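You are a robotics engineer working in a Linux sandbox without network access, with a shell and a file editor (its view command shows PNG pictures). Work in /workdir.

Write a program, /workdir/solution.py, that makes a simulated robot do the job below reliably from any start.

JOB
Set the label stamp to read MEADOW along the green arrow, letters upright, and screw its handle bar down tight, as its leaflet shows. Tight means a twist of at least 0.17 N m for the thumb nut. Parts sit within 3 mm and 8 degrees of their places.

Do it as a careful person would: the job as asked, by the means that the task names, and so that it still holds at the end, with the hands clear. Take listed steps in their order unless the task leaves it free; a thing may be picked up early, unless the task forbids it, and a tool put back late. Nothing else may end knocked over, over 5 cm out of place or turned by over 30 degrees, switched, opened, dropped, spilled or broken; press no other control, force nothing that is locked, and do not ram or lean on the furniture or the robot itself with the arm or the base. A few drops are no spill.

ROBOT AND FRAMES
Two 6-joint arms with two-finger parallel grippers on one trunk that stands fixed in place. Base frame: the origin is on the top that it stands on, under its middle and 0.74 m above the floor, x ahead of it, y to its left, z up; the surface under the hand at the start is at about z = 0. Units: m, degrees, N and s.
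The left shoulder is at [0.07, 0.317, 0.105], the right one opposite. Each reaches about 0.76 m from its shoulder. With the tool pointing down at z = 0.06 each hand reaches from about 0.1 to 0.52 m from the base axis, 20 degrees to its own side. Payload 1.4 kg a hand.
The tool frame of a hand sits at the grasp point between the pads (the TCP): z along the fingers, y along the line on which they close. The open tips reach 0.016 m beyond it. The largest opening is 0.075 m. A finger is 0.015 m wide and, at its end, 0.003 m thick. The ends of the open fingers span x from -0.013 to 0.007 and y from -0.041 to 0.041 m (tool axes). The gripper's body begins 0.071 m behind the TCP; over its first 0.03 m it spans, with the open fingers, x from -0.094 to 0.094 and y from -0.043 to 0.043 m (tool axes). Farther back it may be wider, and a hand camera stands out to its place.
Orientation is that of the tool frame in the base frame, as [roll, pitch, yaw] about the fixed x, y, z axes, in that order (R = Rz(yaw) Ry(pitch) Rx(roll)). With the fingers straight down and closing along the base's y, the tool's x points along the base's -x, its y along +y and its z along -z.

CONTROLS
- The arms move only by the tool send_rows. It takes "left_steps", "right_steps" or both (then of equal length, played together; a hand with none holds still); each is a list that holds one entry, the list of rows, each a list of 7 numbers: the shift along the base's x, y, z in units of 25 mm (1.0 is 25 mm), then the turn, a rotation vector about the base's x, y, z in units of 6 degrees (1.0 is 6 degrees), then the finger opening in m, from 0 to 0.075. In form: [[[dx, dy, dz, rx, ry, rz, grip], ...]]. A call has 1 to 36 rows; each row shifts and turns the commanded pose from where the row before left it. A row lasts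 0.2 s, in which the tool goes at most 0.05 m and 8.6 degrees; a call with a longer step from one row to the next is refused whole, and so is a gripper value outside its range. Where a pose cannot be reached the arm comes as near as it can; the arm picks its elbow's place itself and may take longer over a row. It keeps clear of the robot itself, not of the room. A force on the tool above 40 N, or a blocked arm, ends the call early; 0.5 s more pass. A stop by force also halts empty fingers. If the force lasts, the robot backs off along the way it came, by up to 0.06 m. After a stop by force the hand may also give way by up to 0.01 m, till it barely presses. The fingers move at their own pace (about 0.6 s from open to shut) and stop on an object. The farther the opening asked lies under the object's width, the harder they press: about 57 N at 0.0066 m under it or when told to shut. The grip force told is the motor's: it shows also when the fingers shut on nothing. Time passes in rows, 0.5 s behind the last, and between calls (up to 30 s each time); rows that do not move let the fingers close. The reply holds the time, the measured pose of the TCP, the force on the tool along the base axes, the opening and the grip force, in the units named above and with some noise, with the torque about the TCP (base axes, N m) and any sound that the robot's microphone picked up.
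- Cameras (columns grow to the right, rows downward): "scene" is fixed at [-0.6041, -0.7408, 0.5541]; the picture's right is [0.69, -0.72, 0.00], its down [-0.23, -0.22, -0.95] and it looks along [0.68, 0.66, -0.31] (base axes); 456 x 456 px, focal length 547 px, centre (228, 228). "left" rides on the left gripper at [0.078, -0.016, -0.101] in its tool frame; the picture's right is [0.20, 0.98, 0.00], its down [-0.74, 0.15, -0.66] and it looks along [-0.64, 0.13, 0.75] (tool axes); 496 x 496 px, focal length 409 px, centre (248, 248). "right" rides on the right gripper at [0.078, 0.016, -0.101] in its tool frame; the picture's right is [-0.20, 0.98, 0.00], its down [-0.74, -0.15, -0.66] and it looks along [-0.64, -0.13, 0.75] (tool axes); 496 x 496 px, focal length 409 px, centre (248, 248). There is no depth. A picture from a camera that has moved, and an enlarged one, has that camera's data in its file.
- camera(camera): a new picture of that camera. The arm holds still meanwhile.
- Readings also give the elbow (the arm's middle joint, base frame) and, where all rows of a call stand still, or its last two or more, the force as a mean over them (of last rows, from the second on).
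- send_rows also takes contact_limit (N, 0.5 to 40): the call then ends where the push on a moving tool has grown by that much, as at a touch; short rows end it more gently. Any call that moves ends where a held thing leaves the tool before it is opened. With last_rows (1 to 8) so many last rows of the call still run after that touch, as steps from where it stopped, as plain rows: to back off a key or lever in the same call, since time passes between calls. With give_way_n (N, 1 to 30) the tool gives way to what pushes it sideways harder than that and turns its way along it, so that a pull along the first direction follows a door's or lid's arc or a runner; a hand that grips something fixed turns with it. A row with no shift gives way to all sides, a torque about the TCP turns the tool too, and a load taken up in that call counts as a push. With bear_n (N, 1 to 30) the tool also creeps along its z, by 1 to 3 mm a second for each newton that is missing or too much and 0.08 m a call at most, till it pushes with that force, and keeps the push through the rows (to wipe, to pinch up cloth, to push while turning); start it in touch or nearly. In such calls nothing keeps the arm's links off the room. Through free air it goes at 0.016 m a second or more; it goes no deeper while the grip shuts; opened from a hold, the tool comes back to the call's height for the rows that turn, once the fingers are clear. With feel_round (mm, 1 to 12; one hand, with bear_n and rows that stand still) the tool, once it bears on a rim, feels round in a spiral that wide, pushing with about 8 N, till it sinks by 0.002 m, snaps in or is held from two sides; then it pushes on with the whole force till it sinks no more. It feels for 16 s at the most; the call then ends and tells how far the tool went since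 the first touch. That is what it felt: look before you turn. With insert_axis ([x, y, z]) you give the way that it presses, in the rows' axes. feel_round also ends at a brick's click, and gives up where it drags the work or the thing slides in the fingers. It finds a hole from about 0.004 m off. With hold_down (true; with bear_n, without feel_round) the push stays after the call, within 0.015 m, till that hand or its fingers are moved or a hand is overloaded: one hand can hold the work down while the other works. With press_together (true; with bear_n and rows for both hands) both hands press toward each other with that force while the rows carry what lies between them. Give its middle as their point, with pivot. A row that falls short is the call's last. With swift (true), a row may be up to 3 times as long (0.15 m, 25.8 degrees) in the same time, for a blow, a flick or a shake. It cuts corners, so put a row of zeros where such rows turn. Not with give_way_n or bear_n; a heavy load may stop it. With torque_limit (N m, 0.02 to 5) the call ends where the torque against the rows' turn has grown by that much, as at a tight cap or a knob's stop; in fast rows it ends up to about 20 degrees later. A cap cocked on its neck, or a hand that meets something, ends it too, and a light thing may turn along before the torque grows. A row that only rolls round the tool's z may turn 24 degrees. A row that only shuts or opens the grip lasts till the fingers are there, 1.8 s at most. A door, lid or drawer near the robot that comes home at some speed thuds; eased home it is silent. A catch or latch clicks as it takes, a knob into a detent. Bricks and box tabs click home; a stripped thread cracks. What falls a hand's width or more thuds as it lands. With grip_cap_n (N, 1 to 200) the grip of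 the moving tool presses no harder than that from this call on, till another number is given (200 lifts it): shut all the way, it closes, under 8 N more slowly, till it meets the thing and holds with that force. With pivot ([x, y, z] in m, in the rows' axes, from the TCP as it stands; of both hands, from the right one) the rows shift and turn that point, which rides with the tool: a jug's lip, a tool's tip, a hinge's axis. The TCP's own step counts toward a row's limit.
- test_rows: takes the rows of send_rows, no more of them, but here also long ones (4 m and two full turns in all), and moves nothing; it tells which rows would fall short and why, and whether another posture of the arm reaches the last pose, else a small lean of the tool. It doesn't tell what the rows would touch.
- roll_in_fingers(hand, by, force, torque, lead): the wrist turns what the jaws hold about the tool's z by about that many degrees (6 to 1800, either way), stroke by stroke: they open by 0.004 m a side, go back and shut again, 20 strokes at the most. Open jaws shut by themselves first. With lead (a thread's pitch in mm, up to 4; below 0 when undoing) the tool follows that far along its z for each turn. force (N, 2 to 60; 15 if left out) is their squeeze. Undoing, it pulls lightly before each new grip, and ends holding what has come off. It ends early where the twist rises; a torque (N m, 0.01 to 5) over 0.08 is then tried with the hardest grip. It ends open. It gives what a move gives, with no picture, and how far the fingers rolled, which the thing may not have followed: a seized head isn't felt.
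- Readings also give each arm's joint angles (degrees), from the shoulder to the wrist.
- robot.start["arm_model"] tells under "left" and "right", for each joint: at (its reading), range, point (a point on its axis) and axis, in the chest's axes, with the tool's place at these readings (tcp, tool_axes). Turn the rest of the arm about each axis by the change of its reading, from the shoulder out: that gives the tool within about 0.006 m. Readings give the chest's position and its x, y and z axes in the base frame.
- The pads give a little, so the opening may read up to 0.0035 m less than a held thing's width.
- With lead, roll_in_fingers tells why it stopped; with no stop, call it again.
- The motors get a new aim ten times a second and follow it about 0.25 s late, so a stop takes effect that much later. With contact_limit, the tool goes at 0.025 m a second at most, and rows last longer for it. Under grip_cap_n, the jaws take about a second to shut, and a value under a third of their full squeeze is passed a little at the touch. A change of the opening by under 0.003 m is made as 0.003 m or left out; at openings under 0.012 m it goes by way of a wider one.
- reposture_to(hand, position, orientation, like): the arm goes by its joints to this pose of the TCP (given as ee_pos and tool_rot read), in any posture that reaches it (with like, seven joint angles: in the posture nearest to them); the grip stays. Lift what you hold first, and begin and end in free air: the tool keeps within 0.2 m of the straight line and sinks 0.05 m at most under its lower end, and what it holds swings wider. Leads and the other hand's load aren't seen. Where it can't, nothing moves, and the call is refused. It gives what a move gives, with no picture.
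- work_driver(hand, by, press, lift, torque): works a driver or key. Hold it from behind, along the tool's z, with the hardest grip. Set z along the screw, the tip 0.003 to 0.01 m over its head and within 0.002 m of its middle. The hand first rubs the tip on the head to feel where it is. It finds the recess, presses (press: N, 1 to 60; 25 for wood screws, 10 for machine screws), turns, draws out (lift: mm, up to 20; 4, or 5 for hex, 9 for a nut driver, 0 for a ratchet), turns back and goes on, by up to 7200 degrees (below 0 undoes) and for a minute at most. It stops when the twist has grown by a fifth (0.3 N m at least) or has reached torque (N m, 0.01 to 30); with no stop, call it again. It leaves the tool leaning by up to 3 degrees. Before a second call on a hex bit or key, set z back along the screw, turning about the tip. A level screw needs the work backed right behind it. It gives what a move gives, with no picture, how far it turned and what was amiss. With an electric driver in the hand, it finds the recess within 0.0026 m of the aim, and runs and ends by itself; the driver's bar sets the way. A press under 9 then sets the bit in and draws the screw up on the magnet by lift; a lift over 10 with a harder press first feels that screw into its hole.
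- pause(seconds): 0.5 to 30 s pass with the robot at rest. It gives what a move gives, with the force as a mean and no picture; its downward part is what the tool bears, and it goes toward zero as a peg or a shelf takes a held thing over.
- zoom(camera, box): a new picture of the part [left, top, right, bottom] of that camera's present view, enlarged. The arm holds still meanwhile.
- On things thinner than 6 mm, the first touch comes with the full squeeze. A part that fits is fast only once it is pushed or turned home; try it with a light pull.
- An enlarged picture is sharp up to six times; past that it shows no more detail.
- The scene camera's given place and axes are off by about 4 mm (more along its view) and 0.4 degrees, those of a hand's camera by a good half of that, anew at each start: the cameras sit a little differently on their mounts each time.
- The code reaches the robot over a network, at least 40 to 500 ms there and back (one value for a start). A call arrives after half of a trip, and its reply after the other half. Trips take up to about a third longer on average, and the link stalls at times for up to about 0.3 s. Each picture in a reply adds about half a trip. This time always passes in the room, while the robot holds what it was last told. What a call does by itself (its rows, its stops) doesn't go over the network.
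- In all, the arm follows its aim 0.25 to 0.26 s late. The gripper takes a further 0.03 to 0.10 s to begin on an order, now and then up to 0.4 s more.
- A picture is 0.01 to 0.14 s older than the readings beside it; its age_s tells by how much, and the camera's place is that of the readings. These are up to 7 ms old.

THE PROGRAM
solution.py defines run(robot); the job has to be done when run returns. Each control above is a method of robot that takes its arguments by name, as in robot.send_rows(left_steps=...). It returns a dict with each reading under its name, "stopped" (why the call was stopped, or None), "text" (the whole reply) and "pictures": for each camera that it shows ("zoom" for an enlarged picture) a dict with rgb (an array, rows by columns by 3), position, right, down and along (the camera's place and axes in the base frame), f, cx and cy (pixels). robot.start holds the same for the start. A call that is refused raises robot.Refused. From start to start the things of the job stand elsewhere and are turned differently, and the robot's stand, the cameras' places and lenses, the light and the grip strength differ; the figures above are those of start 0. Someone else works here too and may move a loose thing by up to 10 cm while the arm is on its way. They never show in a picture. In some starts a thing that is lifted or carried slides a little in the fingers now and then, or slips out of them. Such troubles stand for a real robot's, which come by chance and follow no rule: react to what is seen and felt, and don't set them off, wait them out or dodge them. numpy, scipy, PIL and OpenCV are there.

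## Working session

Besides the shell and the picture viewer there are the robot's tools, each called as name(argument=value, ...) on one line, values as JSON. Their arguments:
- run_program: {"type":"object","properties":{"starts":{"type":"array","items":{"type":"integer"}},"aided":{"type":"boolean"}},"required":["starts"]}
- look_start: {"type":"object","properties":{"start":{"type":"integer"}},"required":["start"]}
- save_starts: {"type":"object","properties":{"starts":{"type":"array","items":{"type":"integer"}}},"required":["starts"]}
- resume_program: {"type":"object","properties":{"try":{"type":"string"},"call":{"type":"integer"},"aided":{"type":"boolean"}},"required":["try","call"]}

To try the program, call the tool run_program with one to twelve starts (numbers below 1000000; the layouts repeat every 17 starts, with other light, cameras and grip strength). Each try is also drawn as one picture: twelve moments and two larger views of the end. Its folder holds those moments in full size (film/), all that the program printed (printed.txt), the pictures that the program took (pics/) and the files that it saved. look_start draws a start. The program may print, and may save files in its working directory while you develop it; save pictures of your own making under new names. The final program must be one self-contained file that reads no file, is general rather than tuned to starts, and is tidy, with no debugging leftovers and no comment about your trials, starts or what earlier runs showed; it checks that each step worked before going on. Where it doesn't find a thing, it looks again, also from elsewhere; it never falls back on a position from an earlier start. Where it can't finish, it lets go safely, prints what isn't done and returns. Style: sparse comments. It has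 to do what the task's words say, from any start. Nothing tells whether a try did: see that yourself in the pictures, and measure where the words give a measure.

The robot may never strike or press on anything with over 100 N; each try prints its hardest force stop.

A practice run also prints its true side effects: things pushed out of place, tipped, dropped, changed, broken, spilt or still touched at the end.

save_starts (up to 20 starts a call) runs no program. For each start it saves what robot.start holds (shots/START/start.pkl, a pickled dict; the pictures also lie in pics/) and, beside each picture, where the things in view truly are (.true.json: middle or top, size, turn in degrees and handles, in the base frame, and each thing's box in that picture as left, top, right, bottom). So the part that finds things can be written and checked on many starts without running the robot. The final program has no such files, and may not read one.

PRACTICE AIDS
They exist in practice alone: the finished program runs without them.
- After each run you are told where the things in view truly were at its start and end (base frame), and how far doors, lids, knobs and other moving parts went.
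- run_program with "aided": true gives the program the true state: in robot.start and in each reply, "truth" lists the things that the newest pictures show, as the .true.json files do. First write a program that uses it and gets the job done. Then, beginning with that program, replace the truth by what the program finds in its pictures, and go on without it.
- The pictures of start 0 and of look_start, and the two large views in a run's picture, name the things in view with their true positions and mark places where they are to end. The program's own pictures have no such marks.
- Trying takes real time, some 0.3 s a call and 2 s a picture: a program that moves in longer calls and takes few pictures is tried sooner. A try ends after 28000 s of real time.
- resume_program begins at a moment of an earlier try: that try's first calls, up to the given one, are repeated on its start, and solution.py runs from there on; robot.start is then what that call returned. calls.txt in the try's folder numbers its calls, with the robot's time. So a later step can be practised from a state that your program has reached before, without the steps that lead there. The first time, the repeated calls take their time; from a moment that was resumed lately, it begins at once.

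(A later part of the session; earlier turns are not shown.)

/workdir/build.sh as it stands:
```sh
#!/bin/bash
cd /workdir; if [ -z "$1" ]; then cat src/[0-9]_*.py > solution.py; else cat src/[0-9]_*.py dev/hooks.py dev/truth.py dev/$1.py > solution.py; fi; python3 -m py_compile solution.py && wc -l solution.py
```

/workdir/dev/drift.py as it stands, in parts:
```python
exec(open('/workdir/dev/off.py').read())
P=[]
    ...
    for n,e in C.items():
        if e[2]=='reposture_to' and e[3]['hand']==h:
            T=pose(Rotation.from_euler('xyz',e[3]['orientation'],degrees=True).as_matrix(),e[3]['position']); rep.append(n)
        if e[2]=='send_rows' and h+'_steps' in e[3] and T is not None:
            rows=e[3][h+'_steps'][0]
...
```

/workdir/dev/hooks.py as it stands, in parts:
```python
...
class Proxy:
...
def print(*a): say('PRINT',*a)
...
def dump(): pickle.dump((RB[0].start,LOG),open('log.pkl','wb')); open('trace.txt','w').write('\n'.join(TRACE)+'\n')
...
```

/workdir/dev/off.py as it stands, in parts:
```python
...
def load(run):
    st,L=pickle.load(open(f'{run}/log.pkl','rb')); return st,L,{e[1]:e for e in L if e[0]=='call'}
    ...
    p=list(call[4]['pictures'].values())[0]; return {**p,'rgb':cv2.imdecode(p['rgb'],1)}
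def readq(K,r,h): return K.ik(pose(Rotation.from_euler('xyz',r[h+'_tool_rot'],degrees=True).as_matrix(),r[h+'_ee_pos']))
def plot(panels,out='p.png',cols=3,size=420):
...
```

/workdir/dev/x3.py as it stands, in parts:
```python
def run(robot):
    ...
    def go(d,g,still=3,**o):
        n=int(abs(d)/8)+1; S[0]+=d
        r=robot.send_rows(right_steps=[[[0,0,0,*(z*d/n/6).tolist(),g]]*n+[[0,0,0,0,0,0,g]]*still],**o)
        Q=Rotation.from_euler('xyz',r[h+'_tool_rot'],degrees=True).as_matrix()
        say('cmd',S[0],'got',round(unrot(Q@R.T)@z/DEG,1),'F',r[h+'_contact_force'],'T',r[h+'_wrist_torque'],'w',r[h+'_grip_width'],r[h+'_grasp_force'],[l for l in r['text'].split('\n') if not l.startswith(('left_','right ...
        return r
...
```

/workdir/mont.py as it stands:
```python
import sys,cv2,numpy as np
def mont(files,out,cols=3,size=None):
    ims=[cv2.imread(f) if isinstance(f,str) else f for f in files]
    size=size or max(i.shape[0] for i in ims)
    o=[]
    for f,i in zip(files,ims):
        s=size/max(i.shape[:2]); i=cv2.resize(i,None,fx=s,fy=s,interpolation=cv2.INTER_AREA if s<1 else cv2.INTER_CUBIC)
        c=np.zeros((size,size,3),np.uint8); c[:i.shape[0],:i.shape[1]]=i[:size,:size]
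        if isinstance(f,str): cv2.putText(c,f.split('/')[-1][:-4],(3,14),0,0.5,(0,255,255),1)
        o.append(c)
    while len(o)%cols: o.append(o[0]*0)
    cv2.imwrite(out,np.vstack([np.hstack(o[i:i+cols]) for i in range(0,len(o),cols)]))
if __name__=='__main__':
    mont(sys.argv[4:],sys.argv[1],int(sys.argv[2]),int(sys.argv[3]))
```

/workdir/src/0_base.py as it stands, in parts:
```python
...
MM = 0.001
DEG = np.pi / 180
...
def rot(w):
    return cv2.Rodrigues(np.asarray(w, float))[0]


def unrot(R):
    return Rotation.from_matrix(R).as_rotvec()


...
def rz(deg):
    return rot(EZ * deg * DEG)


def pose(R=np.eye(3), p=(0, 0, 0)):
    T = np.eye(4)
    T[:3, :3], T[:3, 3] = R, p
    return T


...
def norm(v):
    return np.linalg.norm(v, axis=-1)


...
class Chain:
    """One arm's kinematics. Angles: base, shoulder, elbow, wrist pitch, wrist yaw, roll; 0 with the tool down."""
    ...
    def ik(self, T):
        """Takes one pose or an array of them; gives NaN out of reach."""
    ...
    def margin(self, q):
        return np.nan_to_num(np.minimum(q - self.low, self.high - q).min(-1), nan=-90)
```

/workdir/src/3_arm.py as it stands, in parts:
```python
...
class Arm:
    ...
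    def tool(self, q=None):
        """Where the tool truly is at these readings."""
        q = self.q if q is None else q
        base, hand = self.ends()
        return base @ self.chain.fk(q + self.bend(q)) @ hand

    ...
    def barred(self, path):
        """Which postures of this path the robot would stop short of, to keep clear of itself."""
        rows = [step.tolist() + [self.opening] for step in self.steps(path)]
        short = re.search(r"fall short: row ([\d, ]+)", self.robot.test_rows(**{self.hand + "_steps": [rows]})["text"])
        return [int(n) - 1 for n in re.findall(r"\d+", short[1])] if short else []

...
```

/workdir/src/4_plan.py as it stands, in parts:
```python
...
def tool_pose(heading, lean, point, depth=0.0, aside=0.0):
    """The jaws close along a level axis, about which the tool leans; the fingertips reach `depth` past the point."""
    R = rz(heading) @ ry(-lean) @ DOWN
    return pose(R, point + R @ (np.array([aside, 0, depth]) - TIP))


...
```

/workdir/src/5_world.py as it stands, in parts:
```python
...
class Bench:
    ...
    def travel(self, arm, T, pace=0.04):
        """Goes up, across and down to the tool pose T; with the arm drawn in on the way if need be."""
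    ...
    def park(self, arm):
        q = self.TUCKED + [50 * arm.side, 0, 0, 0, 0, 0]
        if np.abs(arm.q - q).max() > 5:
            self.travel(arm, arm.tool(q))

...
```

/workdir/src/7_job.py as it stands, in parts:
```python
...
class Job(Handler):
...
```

View /workdir/p.png

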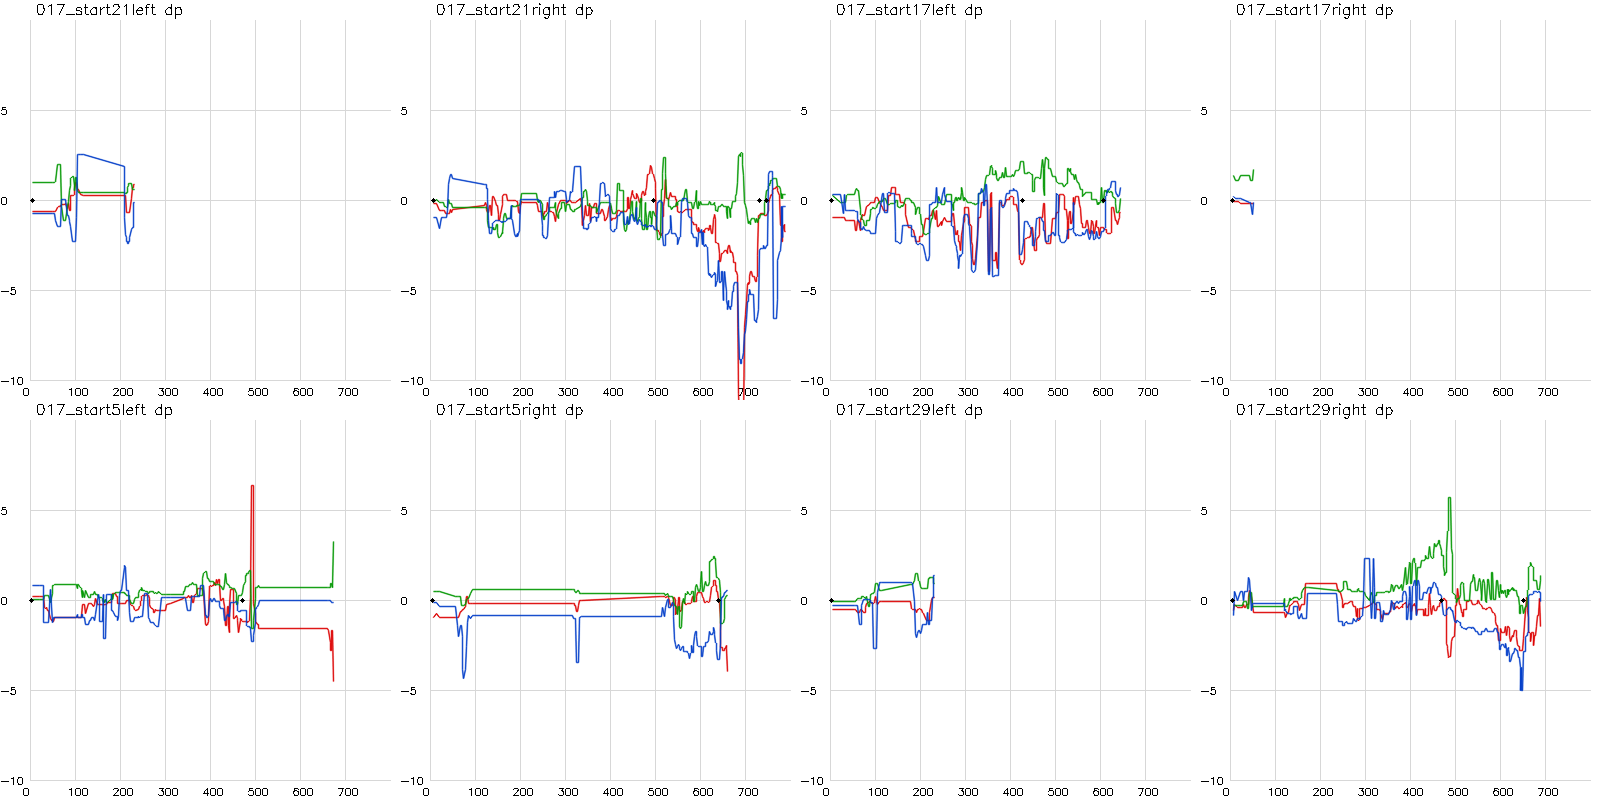

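```bash
cd /workdir; cat > /tmp/h.py <<'E'
exec(open('/workdir/dev/off.py').read())
def run(name,h,a,b,f):
    st,L,C=DATA[name]; T=None; D=[]
    for n,e in C.items():
        if e[2]=='reposture_to' and e[3]['hand']==h:
            T=pose(Rotation.from_euler('xyz',e[3]['orientation'],degrees=True).as_matrix(),e[3]['position'])
        if e[2]=='send_rows' and h+'_steps' in e[3] and T is not None:
            rows=e[3][h+'_steps'][0]
            for r in rows:
                r=f(np.array(r[:6]),T,e[3]); T=pose(rot(np.array(r[3:6])*6*DEG)@T[:3,:3],T[:3,3]+np.array(r[:3])*.025)
            r=e[4]; R=Rotation.from_euler('xyz',r[h+'_tool_rot'],degrees=True).as_matrix()
            if a<=n<=b and len(rows)<36: D.append([*((np.array(r[h+'_ee_pos'])-T[:3,3])/MM),*(unrot(R@T[:3,:3].T)/DEG)])
    return np.median(D,0).round(1)
DATA={n:load('runs/'+n) for n in ('017_start21','017_start29')}
H={'none':lambda r,T,k:r,'r2':lambda r,T,k:r.round(2),'r3':lambda r,T,k:r.round(3),'trunc2':lambda r,T,k:np.trunc(r*100)/100,'trunc3':lambda r,T,k:np.trunc(r*1000)/1000}
for th in (.004,.008,.02,.04): H[f'drop{th}']=lambda r,T,k,th=th:r*np.repeat([norm(r[:3])>th,1],3)
for th in (.004,.008,.02,.04): H[f'droproll{th}']=lambda r,T,k,th=th:r*np.repeat([norm(r[:3])>th or norm(r[3:])<.1,1],3)
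for k,f in H.items(): print(k,run('017_start21','right',650,682,f),run('017_start29','right',620,648,f),run('017_start29','right',440,466,f))
C=DATA['017_start21'][2]
print(np.array(C[584][3]['right_steps'][0])[::3].round(3).tolist())
E
python3 /tmp/h.py
```

```text
none [-2.9 -0.3 -5.1 -0.1  0.1 -0.1] [-2.4  0.5 -3.  -0.   0.3 -0. ] [-0.4  3.   0.7 -0.2  0.4  0.1]
r2 [  1.7 -15.6 -18.   -1.7  -0.3   0.1] [-5.3 -7.   7.2  1.   0.2 -0.7] [-14.3   3.8  14.1  -1.3  -0.5   0.9]
r3 [-3.  -0.2 -5.3 -0.1  0.2 -0.1] [-2.   0.8 -3.6 -0.   0.3  0.1] [-0.8  3.   0.9 -0.1  0.4  0.1]
trunc2 [ -2.7   0.4 -22.7  -5.5  -2.   -0.2] [  1.5  11.  -11.1   2.3   0.3  -0.6] [-12.3  -1.4 -35.3  -2.2   5.   -0.9]
trunc3 [-1.4 -1.7 -6.9 -0.5 -0.2  0. ] [-2.3  1.2 -3.7  0.1  0.3 -0.1] [-3.2  2.3 -2.2 -0.4  0.7  0.1]
drop0.004 [-0.6 -7.2 -6.5 -0.1  0.1 -0.1] [-3.5  1.7 -3.8 -0.   0.3 -0. ] [-1.1  4.4  0.9 -0.2  0.4  0.1]
drop0.008 [ -2.   -7.3 -20.6  -0.1   0.1  -0.1] [-2.2  3.5 -9.7 -0.   0.3 -0. ] [  1.5   6.3 -11.1  -0.2   0.4   0.1]
drop0.02 [ -3.8  -3.6 -19.9  -0.1   0.1  -0.1] [  3.1   3.7 -19.5  -0.    0.3  -0. ] [  9.9   7.2 -18.1  -0.2   0.4   0.1]
drop0.04 [ -5.1  -2.7 -20.3  -0.1   0.1  -0.1] [  3.2   3.8 -20.4  -0.    0.3  -0. ] [  7.9   8.3 -17.7  -0.2   0.4   0.1]
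droproll0.004 [-0.6 -7.2 -6.5 -0.1  0.1 -0.1] [-3.5  1.7 -3.8 -0.   0.3 -0. ] [-1.1  4.4  0.9 -0.2  0.4  0.1]
droproll0.008 [ -2.   -7.3 -20.6  -0.1   0.1  -0.1] [-2.2  3.5 -9.7 -0.   0.3 -0. ] [  1.5   6.3 -11.1  -0.2   0.4   0.1]
droproll0.02 [ -3.8  -3.6 -19.9  -0.1   0.1  -0.1] [  3.1   3.7 -19.5  -0.    0.3  -0. ] [  9.9   7.2 -18.1  -0.2   0.4   0.1]
droproll0.04 [ -5.1  -2.7 -20.3  -0.1   0.1  -0.1] [  3.1   3.7 -19.5  -0.    0.3  -0. ] [  7.9   8.3 -17.7  -0.2   0.4   0.1]
[[-0.055, 0.038, -0.14, -0.13, 0.146, -0.698, 0.0], [-0.002, -0.001, -0.002, -0.002, 0.015, -0.623, 0.0], [-0.003, -0.001, -0.003, -0.003, 0.018, -0.754, 0.0], [-0.002, -0.001, -0.003, -0.003, 0.023, -0.927, 0.0], [0.093, -0.083, 0.019, -0.113, -0.117, -1.107, 0.0], [-0.001, -0.002, -0.005, 0.011, 0.016, -1.243, 0.0], [0.002, -0.001, -0.003, 0.012, 0.015, -1.314, 0.0], [0.003, -0.002, -0.002, 0.039, 0.04, -1.298, 0.0], [0.003, -0.003, -0.001, 0.037, 0.036, -1.202, 0.0], [0.002, -0.003, 0.0, 0.033, 0.03, -1.046, 0.0], [0.001, -0.003, 0.001, 0.028, 0.025, -0.866, 0.0], [-0.007, 0.005, 0.002, 0.024, 0.02, -0.698, 0.0]]
```

```bash
cd /workdir; python3 - <<'E'
exec(open('dev/off.py').read())
st,L,C=load('runs/017_start25')
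print(C[250][4]['text'][-700:]); print(C[244][4]['text'][-900:])
import json
for s in range(17):
    T=[]
    for f in ('scene','left','right'):
        for t in json.load(open(f'shots/{s}/pics/000_{f}.true.json'))['things']:
            if not any(u['name']==t['name'] and u['centre']==t['centre'] for u in T): T.append(t)
    S=pickle.load(open(f'shots/{s}/start.pkl','rb')); B=[Chain(S,h).base for h in ('left','right')]
    o=sorted((round(min(norm((np.array(t['centre'])-b)[:2]) for b in B),3),t['name'][:9],np.round(t['centre'][:2],2).tolist()) for t in T if t['name'] in('letter block','thumb nut','handle bar'))
    o2=min((round(norm(t['centre'][:2]),3),t['name'][:9]) for t in T if t['name'] in('letter block','thumb nut','handle bar'))
    print(s,len(o),o[:2],o[-1],o2,B[0].round(3))
E
```

```text
left hand would fall short: row 9, 10 (row 9: the arm would meet the robot's body; short by 0.015 m and 0.0 degrees; no clear posture reaches the last pose from here; it does with the tool turned by [-10.0, 6.0, 9.0] degrees about the base axes)
left hand would fall short: row 6, 7, 8, 9, 10 (row 6: the arm would meet the robot's body; short by 0.006 m and 4.0 degrees; no clear posture reaches the last pose from here; it does with the tool turned by [-26.0, 15.0, -1.0] degrees about the base axes)
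0 9 [(np.float64(0.147), 'letter bl', [0.2, 0.34]), (np.float64(0.204), 'letter bl', [0.21, 0.16])] (np.float64(0.522), 'letter bl', [0.56, 0.44]) (np.float64(0.165), 'handle ba') [0.06 0.3  0.  ]
1 9 [(np.float64(0.187), 'thumb nut', [0.21, -0.19]), (np.float64(0.193), 'letter bl', [0.24, 0.22])] (np.float64(0.485), 'letter bl', [0.45, -0.01]) (np.float64(0.26), 'letter bl') [0.06 0.3  0.  ]
2 9 [(np.float64(0.23), 'thumb nut', [0.28, -0.23]), (np.float64(0.236), 'handle ba', [0.27, -0.41])] (np.float64(0.484), 'letter bl', [0.46, 0.03]) (np.float64(0.205), 'letter bl') [0.06 0.3  0.  ]
3 8 [(np.float64(0.133), 'handle ba', [0.16, -0.22]), (np.float64(0.16), 'letter bl', [0.21, 0.24])] (np.float64(0.465), 'thumb nut', [0.45, 0.04]) (np.float64(0.222), 'letter bl') [0.06 0.3  0.  ]
4 9 [(np.float64(0.23), 'thumb nut', [0.23, -0.14]), (np.float64(0.261), 'letter bl', [0.07, 0.04])] (np.float64(0.511), 'letter bl', [0.47, 0.0]) (np.float64(0.084), 'letter bl') [0.06 0.3  0.  ]
5 9 [(np.float64(0.146), 'letter bl', [0.12, 0.17]), (np.float64(0.192), 'thumb nut', [0.23, -0.21])] (np.float64(0.454), 'letter bl', [0.4, 0.0]) (np.float64(0.191), 'letter bl') [0.06 0.3  0.  ]
6 9 [(np.float64(0.177), 'thumb nut', [0.23, -0.26]), (np.float64(0.194), 'handle ba', [0.19, -0.44])] (np.float64(0.434), 'letter bl', [0.46, -0.14]) (np.float64(0.127), 'letter bl') [0.06 0.3  0.  ]
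7 9 [(np.float64(0.169), 'handle ba', [0.2, -0.2]), (np.float64(0.253), 'letter bl', [0.16, -0.07])] (np.float64(0.483), 'letter bl', [0.54, 0.21]) (np.float64(0.177), 'letter bl') [0.06 0.3  0.  ]
8 8 [(np.float64(0.087), 'letter bl', [0.15, 0.29]), (np.float64(0.168), 'letter bl', [0.2, 0.39])] (np.float64(0.409), 'letter bl', [0.4, 0.07]) (np.float64(0.127), 'handle ba') [0.06 0.3  0.  ]
9 9 [(np.float64(0.18), 'thumb nut', [0.23, -0.26]), (np.float64(0.198), 'letter bl', [0.26, 0.27])] (np.float64(0.426), 'letter bl', [0.43, -0.08]) (np.float64(0.172), 'letter bl') [0.06 0.3  0.  ]
10 8 [(np.float64(0.192), 'letter bl', [0.16, 0.14]), (np.float64(0.291), 'letter bl', [0.26, -0.09])] (np.float64(0.491), 'letter bl', [0.55, 0.24]) (np.float64(0.213), 'letter bl') [0.06 0.3  0.  ]
11 9 [(np.float64(0.101), 'letter bl', [0.14, 0.23]), (np.float64(0.194), 'handle ba', [0.22, -0.2])] (np.float64(0.483), 'letter bl', [0.49, 0.08]) (np.float64(0.224), 'letter bl') [0.06 0.3  0.  ]
12 9 [(np.float64(0.15), 'letter bl', [0.18, 0.2]), (np.float64(0.24), 'letter bl', [0.23, -0.13])] (np.float64(0.462), 'letter bl', [0.44, 0.04]) (np.float64(0.229), 'letter bl') [0.06 0.3  0.  ]
13 8 [(np.float64(0.148), 'thumb nut', [0.2, -0.35]), (np.float64(0.23), 'handle ba', [0.19, -0.49])] (np.float64(0.502), 'letter bl', [0.53, 0.12]) (np.float64(0.204), 'thumb nut') [0.06 0.3  0.  ]
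14 9 [(np.float64(0.193), 'letter bl', [0.23, 0.2]), (np.float64(0.2), 'letter bl', [0.17, -0.13])] (np.float64(0.539), 'letter bl', [0.59, -0.21]) (np.float64(0.134), 'letter bl') [0.06 0.3  0.  ]
15 9 [(np.float64(0.167), 'letter bl', [0.23, 0.28]), (np.float64(0.249), 'handle ba', [0.3, -0.34])] (np.float64(0.494), 'letter bl', [0.53, 0.16]) (np.float64(0.352), 'letter bl') [0.06 0.3  0.  ]
16 9 [(np.float64(0.154), 'letter bl', [0.21, 0.34]), (np.float64(0.176), 'thumb nut', [0.16, -0.16])] (np.float64(0.467), 'thumb nut', [0.43, -0.01]) (np.float64(0.179), 'letter bl') [0.06 0.3  0.  ]
```

```bash
cd /workdir; cat > dev/x8.py <<'E'
def run(robot):
    robot=Proxy(robot); job=Job(robot); arm=job.arms[0]; out=[]
    job.park(job.arms[1]); job.travel(arm,arm.tool(np.array([0,-10,20,-10,0,0.])))
    arm.opening=0.042; az=-13
    for head in (0,30,60,90,110,-30,-60,-90,-110):
        for lean in range(-60,51,10):
            for z in (0.0235,0.04,0.06,0.1):
                rs=np.arange(0.22,0.045,-0.005)
                T=np.array([tool_pose(az+head,lean,arm.chain.base+rz(az)@[r,0,z]) for r in rs]); q=arm.chain.ik(T)
                ok=arm.chain.margin(q)>0
                if ok.sum()<2: continue
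                b=arm.barred(q[ok]); t=robot.last['text']
                out.append((head,lean,z,rs[ok],b,t))
    pickle.dump(out,open('probe.pkl','wb'))
E
./build.sh x8
```

```text
1876 solution.py
```

run_program(starts=[25], aided=true)

```text
start 25: the program ran to its end; ended at 39 s after 384 calls; force stops 0; side effects: none; picture: runs/018_start25/film.png
truly, at the start (base frame, m): letter block middle [0.173, -0.029, 0.017], turned -71.0 degrees; letter block middle [0.395, 0.147, 0.017], turned 164.0 degrees; letter block middle [0.146, 0.286, 0.017], turned -30.0 degrees; letter block middle [0.173, 0.073, 0.017], turned -130.0 degrees; letter block middle [0.205, 0.386, 0.017], turned 82.0 degrees; handle bar middle [0.119, 0.044, 0.032], turned 89.0 degrees; thumb nut middle [0.368, -0.214, 0.007], turned 152.0 degrees; thumb nut middle [0.264, -0.329, 0.007], turned 130.0 degrees; letter holder middle [0.287, 0.255, 0.009], turned -90.0 degrees; stamp leaflet middle [0.562, 0.064, 0.133], turned -88.0 degrees; stamp frame middle [0.302, 0.01, 0.044], turned -90.0 degrees; toy lantern middle [0.192, -0.561, 0.049], turned -90.0 degrees; peg holder middle [0.192, -0.645, 0.01], turned -90.0 degrees
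truly, at the end (base frame, m): letter block middle [0.173, -0.029, 0.017], turned -71.0 degrees; letter block middle [0.395, 0.147, 0.017], turned 164.0 degrees; letter block middle [0.397, 0.069, 0.017], turned 77.0 degrees; letter block middle [0.146, 0.286, 0.017], turned -30.0 degrees; letter block middle [0.173, 0.073, 0.017], turned -130.0 degrees; letter block middle [0.205, 0.386, 0.017], turned 82.0 degrees; handle bar middle [0.119, 0.044, 0.032], turned 89.0 degrees; thumb nut middle [0.264, -0.329, 0.007], turned 130.0 degrees; letter holder middle [0.287, 0.255, 0.009], turned -90.0 degrees; toy lantern middle [0.192, -0.561, 0.049], turned -90.0 degrees; toadstool stem middle [0.192, -0.603, 0.033], turned -90.0 degrees; toadstool stem middle [0.192, -0.645, 0.033], turned -90.0 degrees; toadstool cap middle [0.282, -0.59, 0.01], turned -90.0 degrees; peg holder middle [0.192, -0.645, 0.01], turned -90.0 degrees; chimney pot middle [0.192, -0.687, 0.027], turned -90.0 degrees; stamp frame middle [0.302, 0.01, 0.044], turned -90.0 degrees
```

```bash
cd /workdir; python3 - <<'E'
import pickle,numpy as np,re,collections
O=pickle.load(open('runs/018_start25/probe.pkl','rb'))
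D={(h,l,z):(rs,b,t) for h,l,z,rs,b,t in O}
for z in (0.0235,0.04,0.06,0.1):
    print('z',z,'  lean',*[f'{l:5d}' for l in range(-60,51,10)])
    for h in (-110,-90,-60,-30,0,30,60,90,110):
        row=[]
        for l in range(-60,51,10):
            if (h,l,z) not in D: row.append('    -'); continue
            rs,b,t=D[h,l,z]
            row.append(f' {rs[-1]*1000:3.0f}j' if not b else ('  all' if b[0]==0 else f' {rs[b[0]-1]*1000:3.0f} '))
        print(f'head {h:5d}  ',*row)
print(collections.Counter(re.findall(r'\(row \d+: ([^;]*)',' '.join(o[5] for o in O))))
E
```

```text
z 0.0235   lean   -60   -50   -40   -30   -20   -10     0    10    20    30    40    50
head  -110    150   155   155   155   155   140   140   140   165j     -     -     -
head   -90    125   125   125   120   125   130   130   135   135   130   205j     -
head   -60     90    90    90   100   100   110   120   135   140   145   145   140j
head   -30     65    70    80    95   115   135   150   165   175   180   175    all
head     0     50j   60    75    90   110   135   155   180   205    all   all   all
head    30     50j   50j   55    60    70    75    85   105   115   130   185   195 
head    60     75    75    75    80    95   110   120   130   140   145   145   140j
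head    90     90    90   110   120   125   130   130   135   130   130   205j     -
head   110    120   130   135   135   140   140   140   140   165j     -     -     -
z 0.04   lean   -60   -50   -40   -30   -20   -10     0    10    20    30    40    50
head  -110    155   155   155   155   140   140   140   135   165j     -     -     -
head   -90    125   120   120   120   125   125   130   130   130   125   205j     -
head   -60     85    85    85    85   100   110   120   130   140   145   150   145 
head   -30     70    70    80    90   105   125   145   160   170   185   175    all
head     0     55    60    70    85   100   120   150   175   200    all   all   all
head    30     55    60    60    60    65    75    85   100   115   125   140   195 
head    60     80    80    80    85   100   110   120   130   135   145   150   145 
head    90     90   105   115   120   125   130   130   130   130   125   205j     -
head   110    125   135   135   140   140   140   140   135   165j     -     -     -
z 0.06   lean   -60   -50   -40   -30   -20   -10     0    10    20    30    40    50
head  -110    155   155   155   135   135   135   130   130   165j     -     -     -
head   -90    120   120   115   120   120   120   120   125   125   120j  205j     -
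head   -60     80    85    85    95   100   105   115   125   130   140   145   150 
head   -30     all   70    75    85    95   105   125   145   160   175   190   180 
head     0     all   60    70    80    90   105   130   160   190   215    all   all
head    30     all   60    65    70    75    80    85    95   105   115   135   150 
head    60     all   85    90    95   100   110   115   125   130   135   140   145 
head    90    105   110   115   120   120   120   125   125   120   120j  205j     -
head   110    130   135   135   135   135   135   130   130   165j     -     -     -
z 0.1   lean   -60   -50   -40   -30   -20   -10     0    10    20    30    40    50
head  -110    155   135   130   120   115   115   110   120j  165j     -     -     -
head   -90       -  140j  115j  110   105   105   110   110   120j  150j  205j     -
head   -60       -     -     -  115j  105   105   105   110   110   110j  130j  155j
head   -30       -     -     -     -   85    85    90    90    90   125   165   195 
head     0       -     -     -     -   80j   75    90   105   140   185   220    all
head    30       -     -     -     -   85    85    85    85    85    90   110j  130j
head    60       -     -     -  115j  105   105   105   110   110   110j  130j  155j
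head    90       -  140j  115j  105   105   110   110   110   120j  150j  205j     -
head   110    130   130   125   120   120   115   115   120j  165j     -     -     -
Counter({"the arm would meet the robot's body": 332, 'joint 4 at its end (1 is at the shoulder)': 4})
```

```bash
cd /workdir; cat dev/x7.py; grep "tighten\|STEP screw\|circle" runs/017_start17/trace.txt runs/017_start5/trace.txt runs/017_start29/trace.txt | cut -c1-230; sed -n 640,650p runs/017_start17/calls.txt | cut -c1-150
```

```text
def run(robot):
    robot=Proxy(robot); job=Job(robot); arm=job.arms[0]; K=arm.chain
    def test(Q):
        rows=[];A=K.fk(arm.aim)
        for q in Q:
            B=K.fk(q); rows.append(np.r_[(B-A)[:3,3]/.025,unrot(B[:3,:3]@A[:3,:3].T)/DEG/6,.042].tolist()); A=B
        try: r=robot.test_rows(left_steps=[rows]); return r['text'],list(r)
        except robot.Refused as e: return str(e),None
    try:
        arm.opening=.042
        arm.follow([np.array([-60,-20,30,-15,0,-60.])])
        q1=np.array([-80.1,-30.2,56.1,-25.7,.7,-99.1])
        say(test(np.linspace(arm.aim,q1,8)[1:]))
        for roll in (-99,-60,0,60,99):
            for base in (-80,-30):
                Q=[np.array([base,-20,30,-15,0,roll])]+[np.r_[K.ik(pose(rz(base)@DOWN,K.base+rz(base)@[r,0,.03]))[:5],roll] for r in np.arange(.28,.129,-.01)]
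                Q=[(arm.aim+Q[0])/2]+Q
                say(roll,base,test(Q)[0])
        for sh in (30,60):
            say(sh,test([np.array([-30,sh/2,-sh/2,-10,0,0])]+[np.array([-30,sh,e,-8,0,0]) for e in range(-45,-76,-3)])[0])
    except Exception: say(traceback.format_exc())
    dump()
runs/017_start17/trace.txt:[333 566s] STEP screw thumb nut 1
runs/017_start17/trace.txt:[333 566s] circle left 228 lean 0
runs/017_start17/trace.txt:[449 894s] tighten 0.15 turned 27.5 w 0.0234 [0.2, 0.18, 0.2, 0.27, 0.25, 0.31, 0.31, 0.34, 0.27, 0.28, 0.28, 0.25, 0.22, 0.14, 0.08, 0.1, 0.15]
runs/017_start17/trace.txt:[464 914s] tighten 0.35 turned 7.2 w 0.0234 [0.16, 0.22, 0.32, 0.36, 0.3, 0.41, 0.29]
runs/017_start17/trace.txt:[500 966s] STEP screw thumb nut 2
runs/017_start17/trace.txt:[500 966s] circle left 228 lean 0
runs/017_start17/trace.txt:[624 1316s] tighten 0.33 turned 15.0 w 0.0234 [0.16, 0.21, 0.21, 0.25, 0.27, 0.29, 0.31, 0.37, 0.28, 0.37, 0.3]
runs/017_start17/trace.txt:[627 1321s] STEP screw thumb nut 1
runs/017_start17/trace.txt:[627 1321s] circle left 232 lean 0
runs/017_start17/trace.txt:[642 1343s] tighten 0.42 turned 9.0 w 0.0234 [0.11, 0.13, 0.21, 0.23, 0.33, 0.32, 0.44, 0.4]
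runs/017_start5/trace.txt:[365 569s] STEP screw thumb nut 1
runs/017_start5/trace.txt:[365 569s] circle left 228 lean 0
runs/017_start5/trace.txt:[495 924s] tighten 0.29 turned 26.9 w 0.0232 [0.17, 0.19, 0.21, 0.19, 0.24, 0.27, 0.3, 0.3, 0.29, 0.26, 0.2, 0.16, 0.08, 0.14, 0.21, 0.29]
runs/017_start5/trace.txt:[505 936s] tighten 0.34 turned 2.2 w 0.0232 [0.26, 0.38, 0.3]
runs/017_start5/trace.txt:[533 977s] STEP screw thumb nut 2
runs/017_start5/trace.txt:[533 977s] circle right 228 lean 0
runs/017_start5/trace.txt:[656 1296s] tighten 0.35 turned 12.8 w 0.0232 [0.2, 0.21, 0.25, 0.28, 0.27, 0.35, 0.25, 0.29, 0.38, 0.32]
runs/017_start5/trace.txt:[659 1300s] STEP screw thumb nut 1
runs/017_start5/trace.txt:[659 1300s] circle left 228 lean 0
runs/017_start5/trace.txt:[671 1320s] tighten 0.35 turned 2.3 w 0.0232 [0.3, 0.37, 0.33]
runs/017_start29/trace.txt:[355 551s] STEP screw thumb nut 1
runs/017_start29/trace.txt:[355 551s] circle right 228 lean 0
runs/017_start29/trace.txt:[492 914s] tighten 0.34 turned 14.7 w 0.0231 [0.22, 0.26, 0.22, 0.25, 0.3, 0.29, 0.3, 0.34, 0.26, 0.37, 0.32]
runs/017_start29/trace.txt:[528 964s] STEP screw thumb nut 2
runs/017_start29/trace.txt:[528 964s] circle right 228 lean 0
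runs/017_start29/trace.txt:[672 1325s] tighten 0.35 turned 11.5 w 0.0237 [0.21, 0.23, 0.23, 0.31, 0.32, 0.34, 0.26, 0.38, 0.32]
runs/017_start29/trace.txt:[675 1329s] STEP screw thumb nut 1
runs/017_start29/trace.txt:[675 1329s] circle right 228 lean 0
runs/017_start29/trace.txt:[686 1344s] tighten 0.41 turned 2.4 w 0.0237 [0.33, 0.32, 0.44, 0.37]
640 1340.3 s pause
641 1341.5 s send_rows
642 1342.7 s pause
643 1344.1 s send_rows
644 1345.5 s send_rows
645 1347.9 s send_rows
646 1351.8 s send_rows
```

```bash
cd /workdir; cat > solution.py <<'E'
import numpy as np
def run(robot):
    def turn(step,n,grip=0.0):
        out=[]
        for _ in range(n):
            r=robot.send_rows(left_steps=[[[0,0,0,0,0,step/6,grip],[0,0,0,0,0,0,grip]]])
            out.append((round(r['left_joint angles'][6]),r['left_wrist_torque'][2]))
            if 'sound' in r['text'] or 'heard' in r['text'] or r['stopped']: print([l for l in r['text'].split('\n') if 'sound' in l or 'heard' in l],r['stopped'])
        print(step,r['left_grip_width'],r['left_grasp_force'],' '.join(f'{a}:{b:.2f}' for a,b in out))
    turn(2,28)
    turn(-2,30)
    robot.send_rows(left_steps=[[[0,0,0,0,0,0,0]]*3],grip_cap_n=200)
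    turn(-2,35)
    turn(2,35)
E
```

```text
(no output)
```

resume_program(try="017_start17", call=642, aided=true)

```text
start 17: the program ran to its end; ended at 1495 s after 129 calls; force stops 0; side effects: stamp nut is still touched; picture: runs/019_start17/film.png
truly, at the start (base frame, m): letter block middle [0.273, 0.22, 0.017], turned -10.0 degrees; letter block middle [0.336, 0.51, 0.017], turned 122.0 degrees; letter block middle [0.203, 0.335, 0.017], turned -111.0 degrees; letter block middle [0.458, 0.279, 0.017], turned 119.0 degrees; letter block middle [0.208, 0.159, 0.017], turned -146.0 degrees; letter block middle [0.562, 0.443, 0.017], turned -125.0 degrees; handle bar middle [0.146, -0.076, 0.032], turned 62.0 degrees; thumb nut middle [0.218, 0.096, 0.007], turned -93.0 degrees; thumb nut middle [0.423, -0.019, 0.007], turned 94.0 degrees; letter holder middle [0.337, 0.405, 0.009], turned -90.0 degrees
truly, at the end (base frame, m): handle bar middle [0.351, 0.16, 0.078], turned 90.0 degrees; thumb nut middle [0.352, 0.245, 0.065], turned -14.0 degrees; thumb nut middle [0.353, 0.075, 0.064], turned 62.0 degrees; stamp frame middle [0.352, 0.16, 0.044], turned -90.0 degrees; toy lantern middle [0.242, -0.411, 0.049], turned -90.0 degrees; toadstool stem middle [0.242, -0.453, 0.033], turned -90.0 degrees; letter holder middle [0.337, 0.405, 0.009], turned -90.0 degrees; toadstool stem middle [0.242, -0.495, 0.033], turned -90.0 degrees; peg holder middle [0.242, -0.495, 0.01], turned -90.0 degrees; chimney pot middle [0.242, -0.537, 0.027], turned -90.0 degrees; toadstool cap middle [0.332, -0.44, 0.01], turned -90.0 degrees; toadstool stem middle [0.242, -0.579, 0.033], turned -90.0 degrees; stamp leaflet middle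 [0.607, 0.145, 0.133], turned -92.0 degrees; toadstool cap middle [0.377, -0.5, 0.01], turned -90.0 degrees; toadstool cap middle [0.337, -0.565, 0.01], turned -90.0 degrees; log slice middle [0.332, -0.76, 0.023], turned -90.0 degrees
2 0.0234 43.9 7:0.16 7:0.02 8:-0.13 9:-0.21 11:-0.27 12:-0.36 14:-0.37 16:-0.30 18:-0.29 20:-0.25 21:-0.23 23:-0.23 25:-0.17 27:-0.16 29:-0.15 31:-0.15 33:-0.13 34:-0.13 36:-0.18 38:-0.06 40:-0.09 42:-0.09 44:-0.09 46:-0.09 48:-0.08 50:-0.08 52:-0.08 54:-0.11
-2 0.0234 44.3 54:-0.04 52:0.02 50:0.04 49:0.05 47:0.08 45:0.06 44:0.08 42:0.07 40:0.09 38:0.10 36:0.09 34:0.15 33:0.16 31:0.11 30:0.14 28:0.17 26:0.16 24:0.18 23:0.22 21:0.26 20:0.28 18:0.27 16:0.29 14:0.30 13:0.36 11:0.36 10:0.43 8:0.43 6:0.47 5:0.46
-2 0.023 55.6 3:0.49 2:0.52 0:0.55 -2:0.59 -4:0.60 -5:0.59 -7:0.57 -9:0.51 -11:0.52 -13:0.42 -15:0.37 -17:0.33 -19:0.29 -21:0.23 -24:0.12 -26:0.12 -27:0.16 -28:0.21 -30:0.36 -31:0.47 -32:0.56 -33:0.60 -35:0.62 -37:0.56 -40:0.51 -42:0.41 -44:0.39 -46:0.35 -48:0.27 -50:0.28 -52:0.19 -55:0.14 -57:0.17 -58:0.21 -60:0.31
2 0.0234 56.6 -60:0.17 -60:-0.08 -59:-0.31 -58:-0.38 -56:-0.46 -55:-0.55 -54:-0.60 -52:-0.54 -50:-0.54 -48:-0.51 -46:-0.49 -44:-0.45 -42:-0.42 -40:-0.42 -38:-0.36 -36:-0.33 -34:-0.28 -32:-0.28 -30:-0.24 -28:-0.23 -26:-0.21 -24:-0.18 -22:-0.17 -21:-0.15 -19:-0.17 -17:-0.12 -15:-0.11 -13:-0.11 -11:-0.09 -10:-0.04 -8:-0.09 -6:-0.07 -4:-0.07 -2:-0.02 0:-0.03
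```

```bash
cd /workdir; grep -v "noid\|PRINT\|STEP free" runs/017_start5/trace.txt | cut -c1-150 | awk -F'[][ ]' '$2>=276 && $2<=300'; grep -h "FAIL\|sightfail\|SETBACK\|SITS.*False" runs/017_start{5,17,29,21}/trace.txt | awk '{$1="";$2="";print}' | cut -c1-36 | sed 's/ [01]\.[0-9].*//' | sort | uniq -c | sort -rn | head -30
```

```text
[276 452s] settle 2 moves [ 0.8 -0.3 -3.9  0.1  0.1  0. ] -> [-0.4  0.6 -3.6  0.3  0.3 -0.1]
[278 452s] hold letter W 0.99 w23.2 [-0.1  0.   0.1] [-0.   0.1  0.1]
[278 452s] see l stamp frame ok 0.97 n169 [-0.5  0.6  0.1 -0.2 -0.1  0.1]
[279 454s] settle 1 moves [ 0.3  1.  -3.3  0.2  0.3  0.1] -> [ 0.1  0.7 -3.2  0.2  0.2  0.1]
[281 454s] hold letter W 1.00 w23.2 [ 0.  -0.  -0.1] [ 0.  -0.2  0.1]
[281 454s] see l stamp frame ok 0.96 n168 [-0.1 -0.1 -0.  -0.2 -0.1 -0. ]
[281 454s] settle 0 moves [ 0.   0.8 -3.3  0.4  0.2  0.2] -> [ 0.   0.8 -3.3  0.4  0.2  0.2]
[284 458s] hold letter W 0.74 w23.2 [ 0.8  0.2 -0.7] [-0.8  1.  -0.2]
[284 458s] push z -18.1 calls 3 None
[287 462s] see l stamp frame ok 0.94 n126 [-0.2 -0.   0.4  0.  -0.1 -0.1]
[288 462s] see l letter W ok 1.00 n97 [ 0.3  0.7 -1.8  1.3  0.6  0.6]
[288 462s] SITS letter W False [ 0.6 -0.1 -1.6]
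[288 462s] SETBACK the letter W does not sit right
[289 464s] STEP set_letter letter W
[290 464s] sightfail l handle bar 0.58 n53
[290 464s] sightfail l thumb nut 2 0.00 n0
[291 464s] see l letter W FAIL 1.00 n95 [-0.1  0.4  9.2  1.5  0.3  0. ]
[291 464s] see l letter W ok 1.00 n95 [ 0.  0. -0.  0.  0.  0.]
[291 464s] ADOPT letter W True [0.3  0.   0.03] [-0.01  0.03  1.  ] -90
[293 470s] lookout left [-45.  20. -28.  -5. -10.  54.]
[294 470s] see l stamp frame ok 0.97 n203 [ 1.6 -0.5  1.2  0.1 -0.4 -0. ]
[295 470s] see l letter W ok 1.00 n135 [-0.3  0.3 -2.7 -0.7 -0.2  0.2]
[295 470s] SITS letter W False [ 0.1  0.2 -2.3]
[296 474s] lookout left [-45.  20. -28.  -5.  -8. 105.]
[297 474s] see l stamp frame ok 0.88 n193 [ 1.8 -0.4  1.1 -0.1 -0.2 -0.1]
[298 474s] see l letter W ok 0.99 n85 [-0.7 -0.5 -2.7 -1.  -0.9  0.2]
[298 474s] SITS letter W False [-0.4  0.4 -2.3]
[300 478s] lookout left [-60.  20. -28.  -5.  -8. 105.]
     12   sightfail r letter D
      9   sightfail r letter O
      8   sightfail r letter W
      6   sightfail r letter M
      6   sightfail r letter A
      5   sightfail r thumb nut 2
      5   sightfail r letter E
      4   sightfail l thumb nut 1
      4   see r thumb nut 1 FAIL
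      3   sightfail r handle bar
      3   sightfail l thumb nut 2
      3   sightfail l handle bar
      3   see r handle bar FAIL
      2   sightfail r thumb nut 1
      2   sightfail r stamp frame
      2   sightfail r letter holder
      2   sightfail l letter holder
      2   sightfail l letter W
      2   sightfail l letter O
      2   sightfail l letter M
      2   sightfail l letter A
      2   see l thumb nut 1 FAIL
      2   SITS letter W False [
      1   sightfail l stamp frame
      1   sightfail l letter E
      1   sightfail l letter D
      1   see r thumb nut 2 FAIL
      1   see r letter holder FAIL
      1   see r letter O FAIL
      1   see l letter W FAIL
```

```bash
cd /workdir; grep -v "noid\|PRINT\|STEP free" runs/017_start5/trace.txt | cut -c1-150 | awk -F'[][ ]' '$2>=300 && $2<=325'; python3 -c "
from mont import mont
import glob
mont(['runs/017_start5/'+f for f in ('d0287_stampframe.jpg','d0288_letterW.jpg','d0294_stampframe.jpg','d0295_letterW.jpg')],'m1.png',2,744)"
```

```text
[300 478s] lookout left [-60.  20. -28.  -5.  -8. 105.]
[301 478s] see l stamp frame ok 0.88 n220 [ 0.8 -0.3  1.4  0.2 -0.2 -0.1]
[302 478s] see l letter W ok 1.00 n101 [-1.3  0.5 -2.6 -1.1 -0.5  0.2]
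[302 478s] SITS letter W True [-0.5 -0.1 -1.5 -1.2 -0.9  0.1]
[302 478s] STEP read_word
[304 480s] lookout left [-60.  20. -28.  -5.  -8. 105.]
[305 480s] see l stamp frame ok 0.93 n204 [ 1.  -0.9  0.8  0.1 -0.2 -0.1]
[306 480s] see l letter M ok 1.00 n108 [-0.5  0.3 -2.  -0.7 -0.7 -0.3]
[306 480s] SITS letter M True [-0.1  0.  -1.5 -0.7 -0.8 -0.3]
[307 480s] see l letter E ok 1.00 n116 [-0.9  0.1 -1.5 -0.6 -0.3  0.1]
[307 480s] SITS letter E True [-0.3 -0.1 -0.9 -0.5 -0.6  0. ]
[308 480s] see l letter A ok 1.00 n101 [-0.8  0.1 -1.3 -0.4 -0.2  0.2]
[308 480s] SITS letter A True [-0.3 -0.1 -0.6 -0.3 -0.4  0.1]
[309 480s] see l letter D ok 1.00 n107 [-1.1  0.2 -1.6 -0.5  0.1  0.2]
[309 480s] SITS letter D True [-0.4 -0.1 -0.8 -0.4 -0.4  0. ]
[310 480s] see l letter O ok 1.00 n112 [-1.   0.2 -1.5 -0.4  0.1 -0. ]
[310 480s] SITS letter O True [-0.4 -0.1 -0.7 -0.4 -0.4 -0.2]
[311 480s] see l letter W ok 0.99 n136 [-0.4  0.1 -1.7 -0.8 -0.9 -0. ]
[311 480s] SITS letter W True [-0.2 -0.  -1.3 -0.8 -0.9 -0. ]
[311 480s] STEP set_bar
[315 488s] PLAN handle bar right at [ 0.29 -0.25  0.03] up [0. 0. 1.] head 9 lean 10 goal 2.7s
[317 494s] see r handle bar ok 0.94 n195 [ 3.5 -3.7 -0.6  0.1 -0.5  0.2]
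[319 497s] see r handle bar ok 0.97 n171 [ 1.  -0.5 -0.5  0.1 -0.1 -0.2]
[319 497s] settle 0 moves [ 0.2 -0.6  0.8  0.1 -0.2 -0. ] -> [ 0.2 -0.6  0.8  0.1 -0.2 -0. ]
[322 501s] hold handle bar 0.97 w28.5 [ 0.1 -0.2 -0.1] [ 0.  -0.2 -0. ]
[325 506s] hold handle bar 0.96 w28.5 [-0.1 -0.   0.3] [ 0.1 -0.1  0. ]
[325 506s] see r stamp frame ok 0.92 n162 [-0.5 -2.5 -0.4 -0.4  0.1 -0.1]
```

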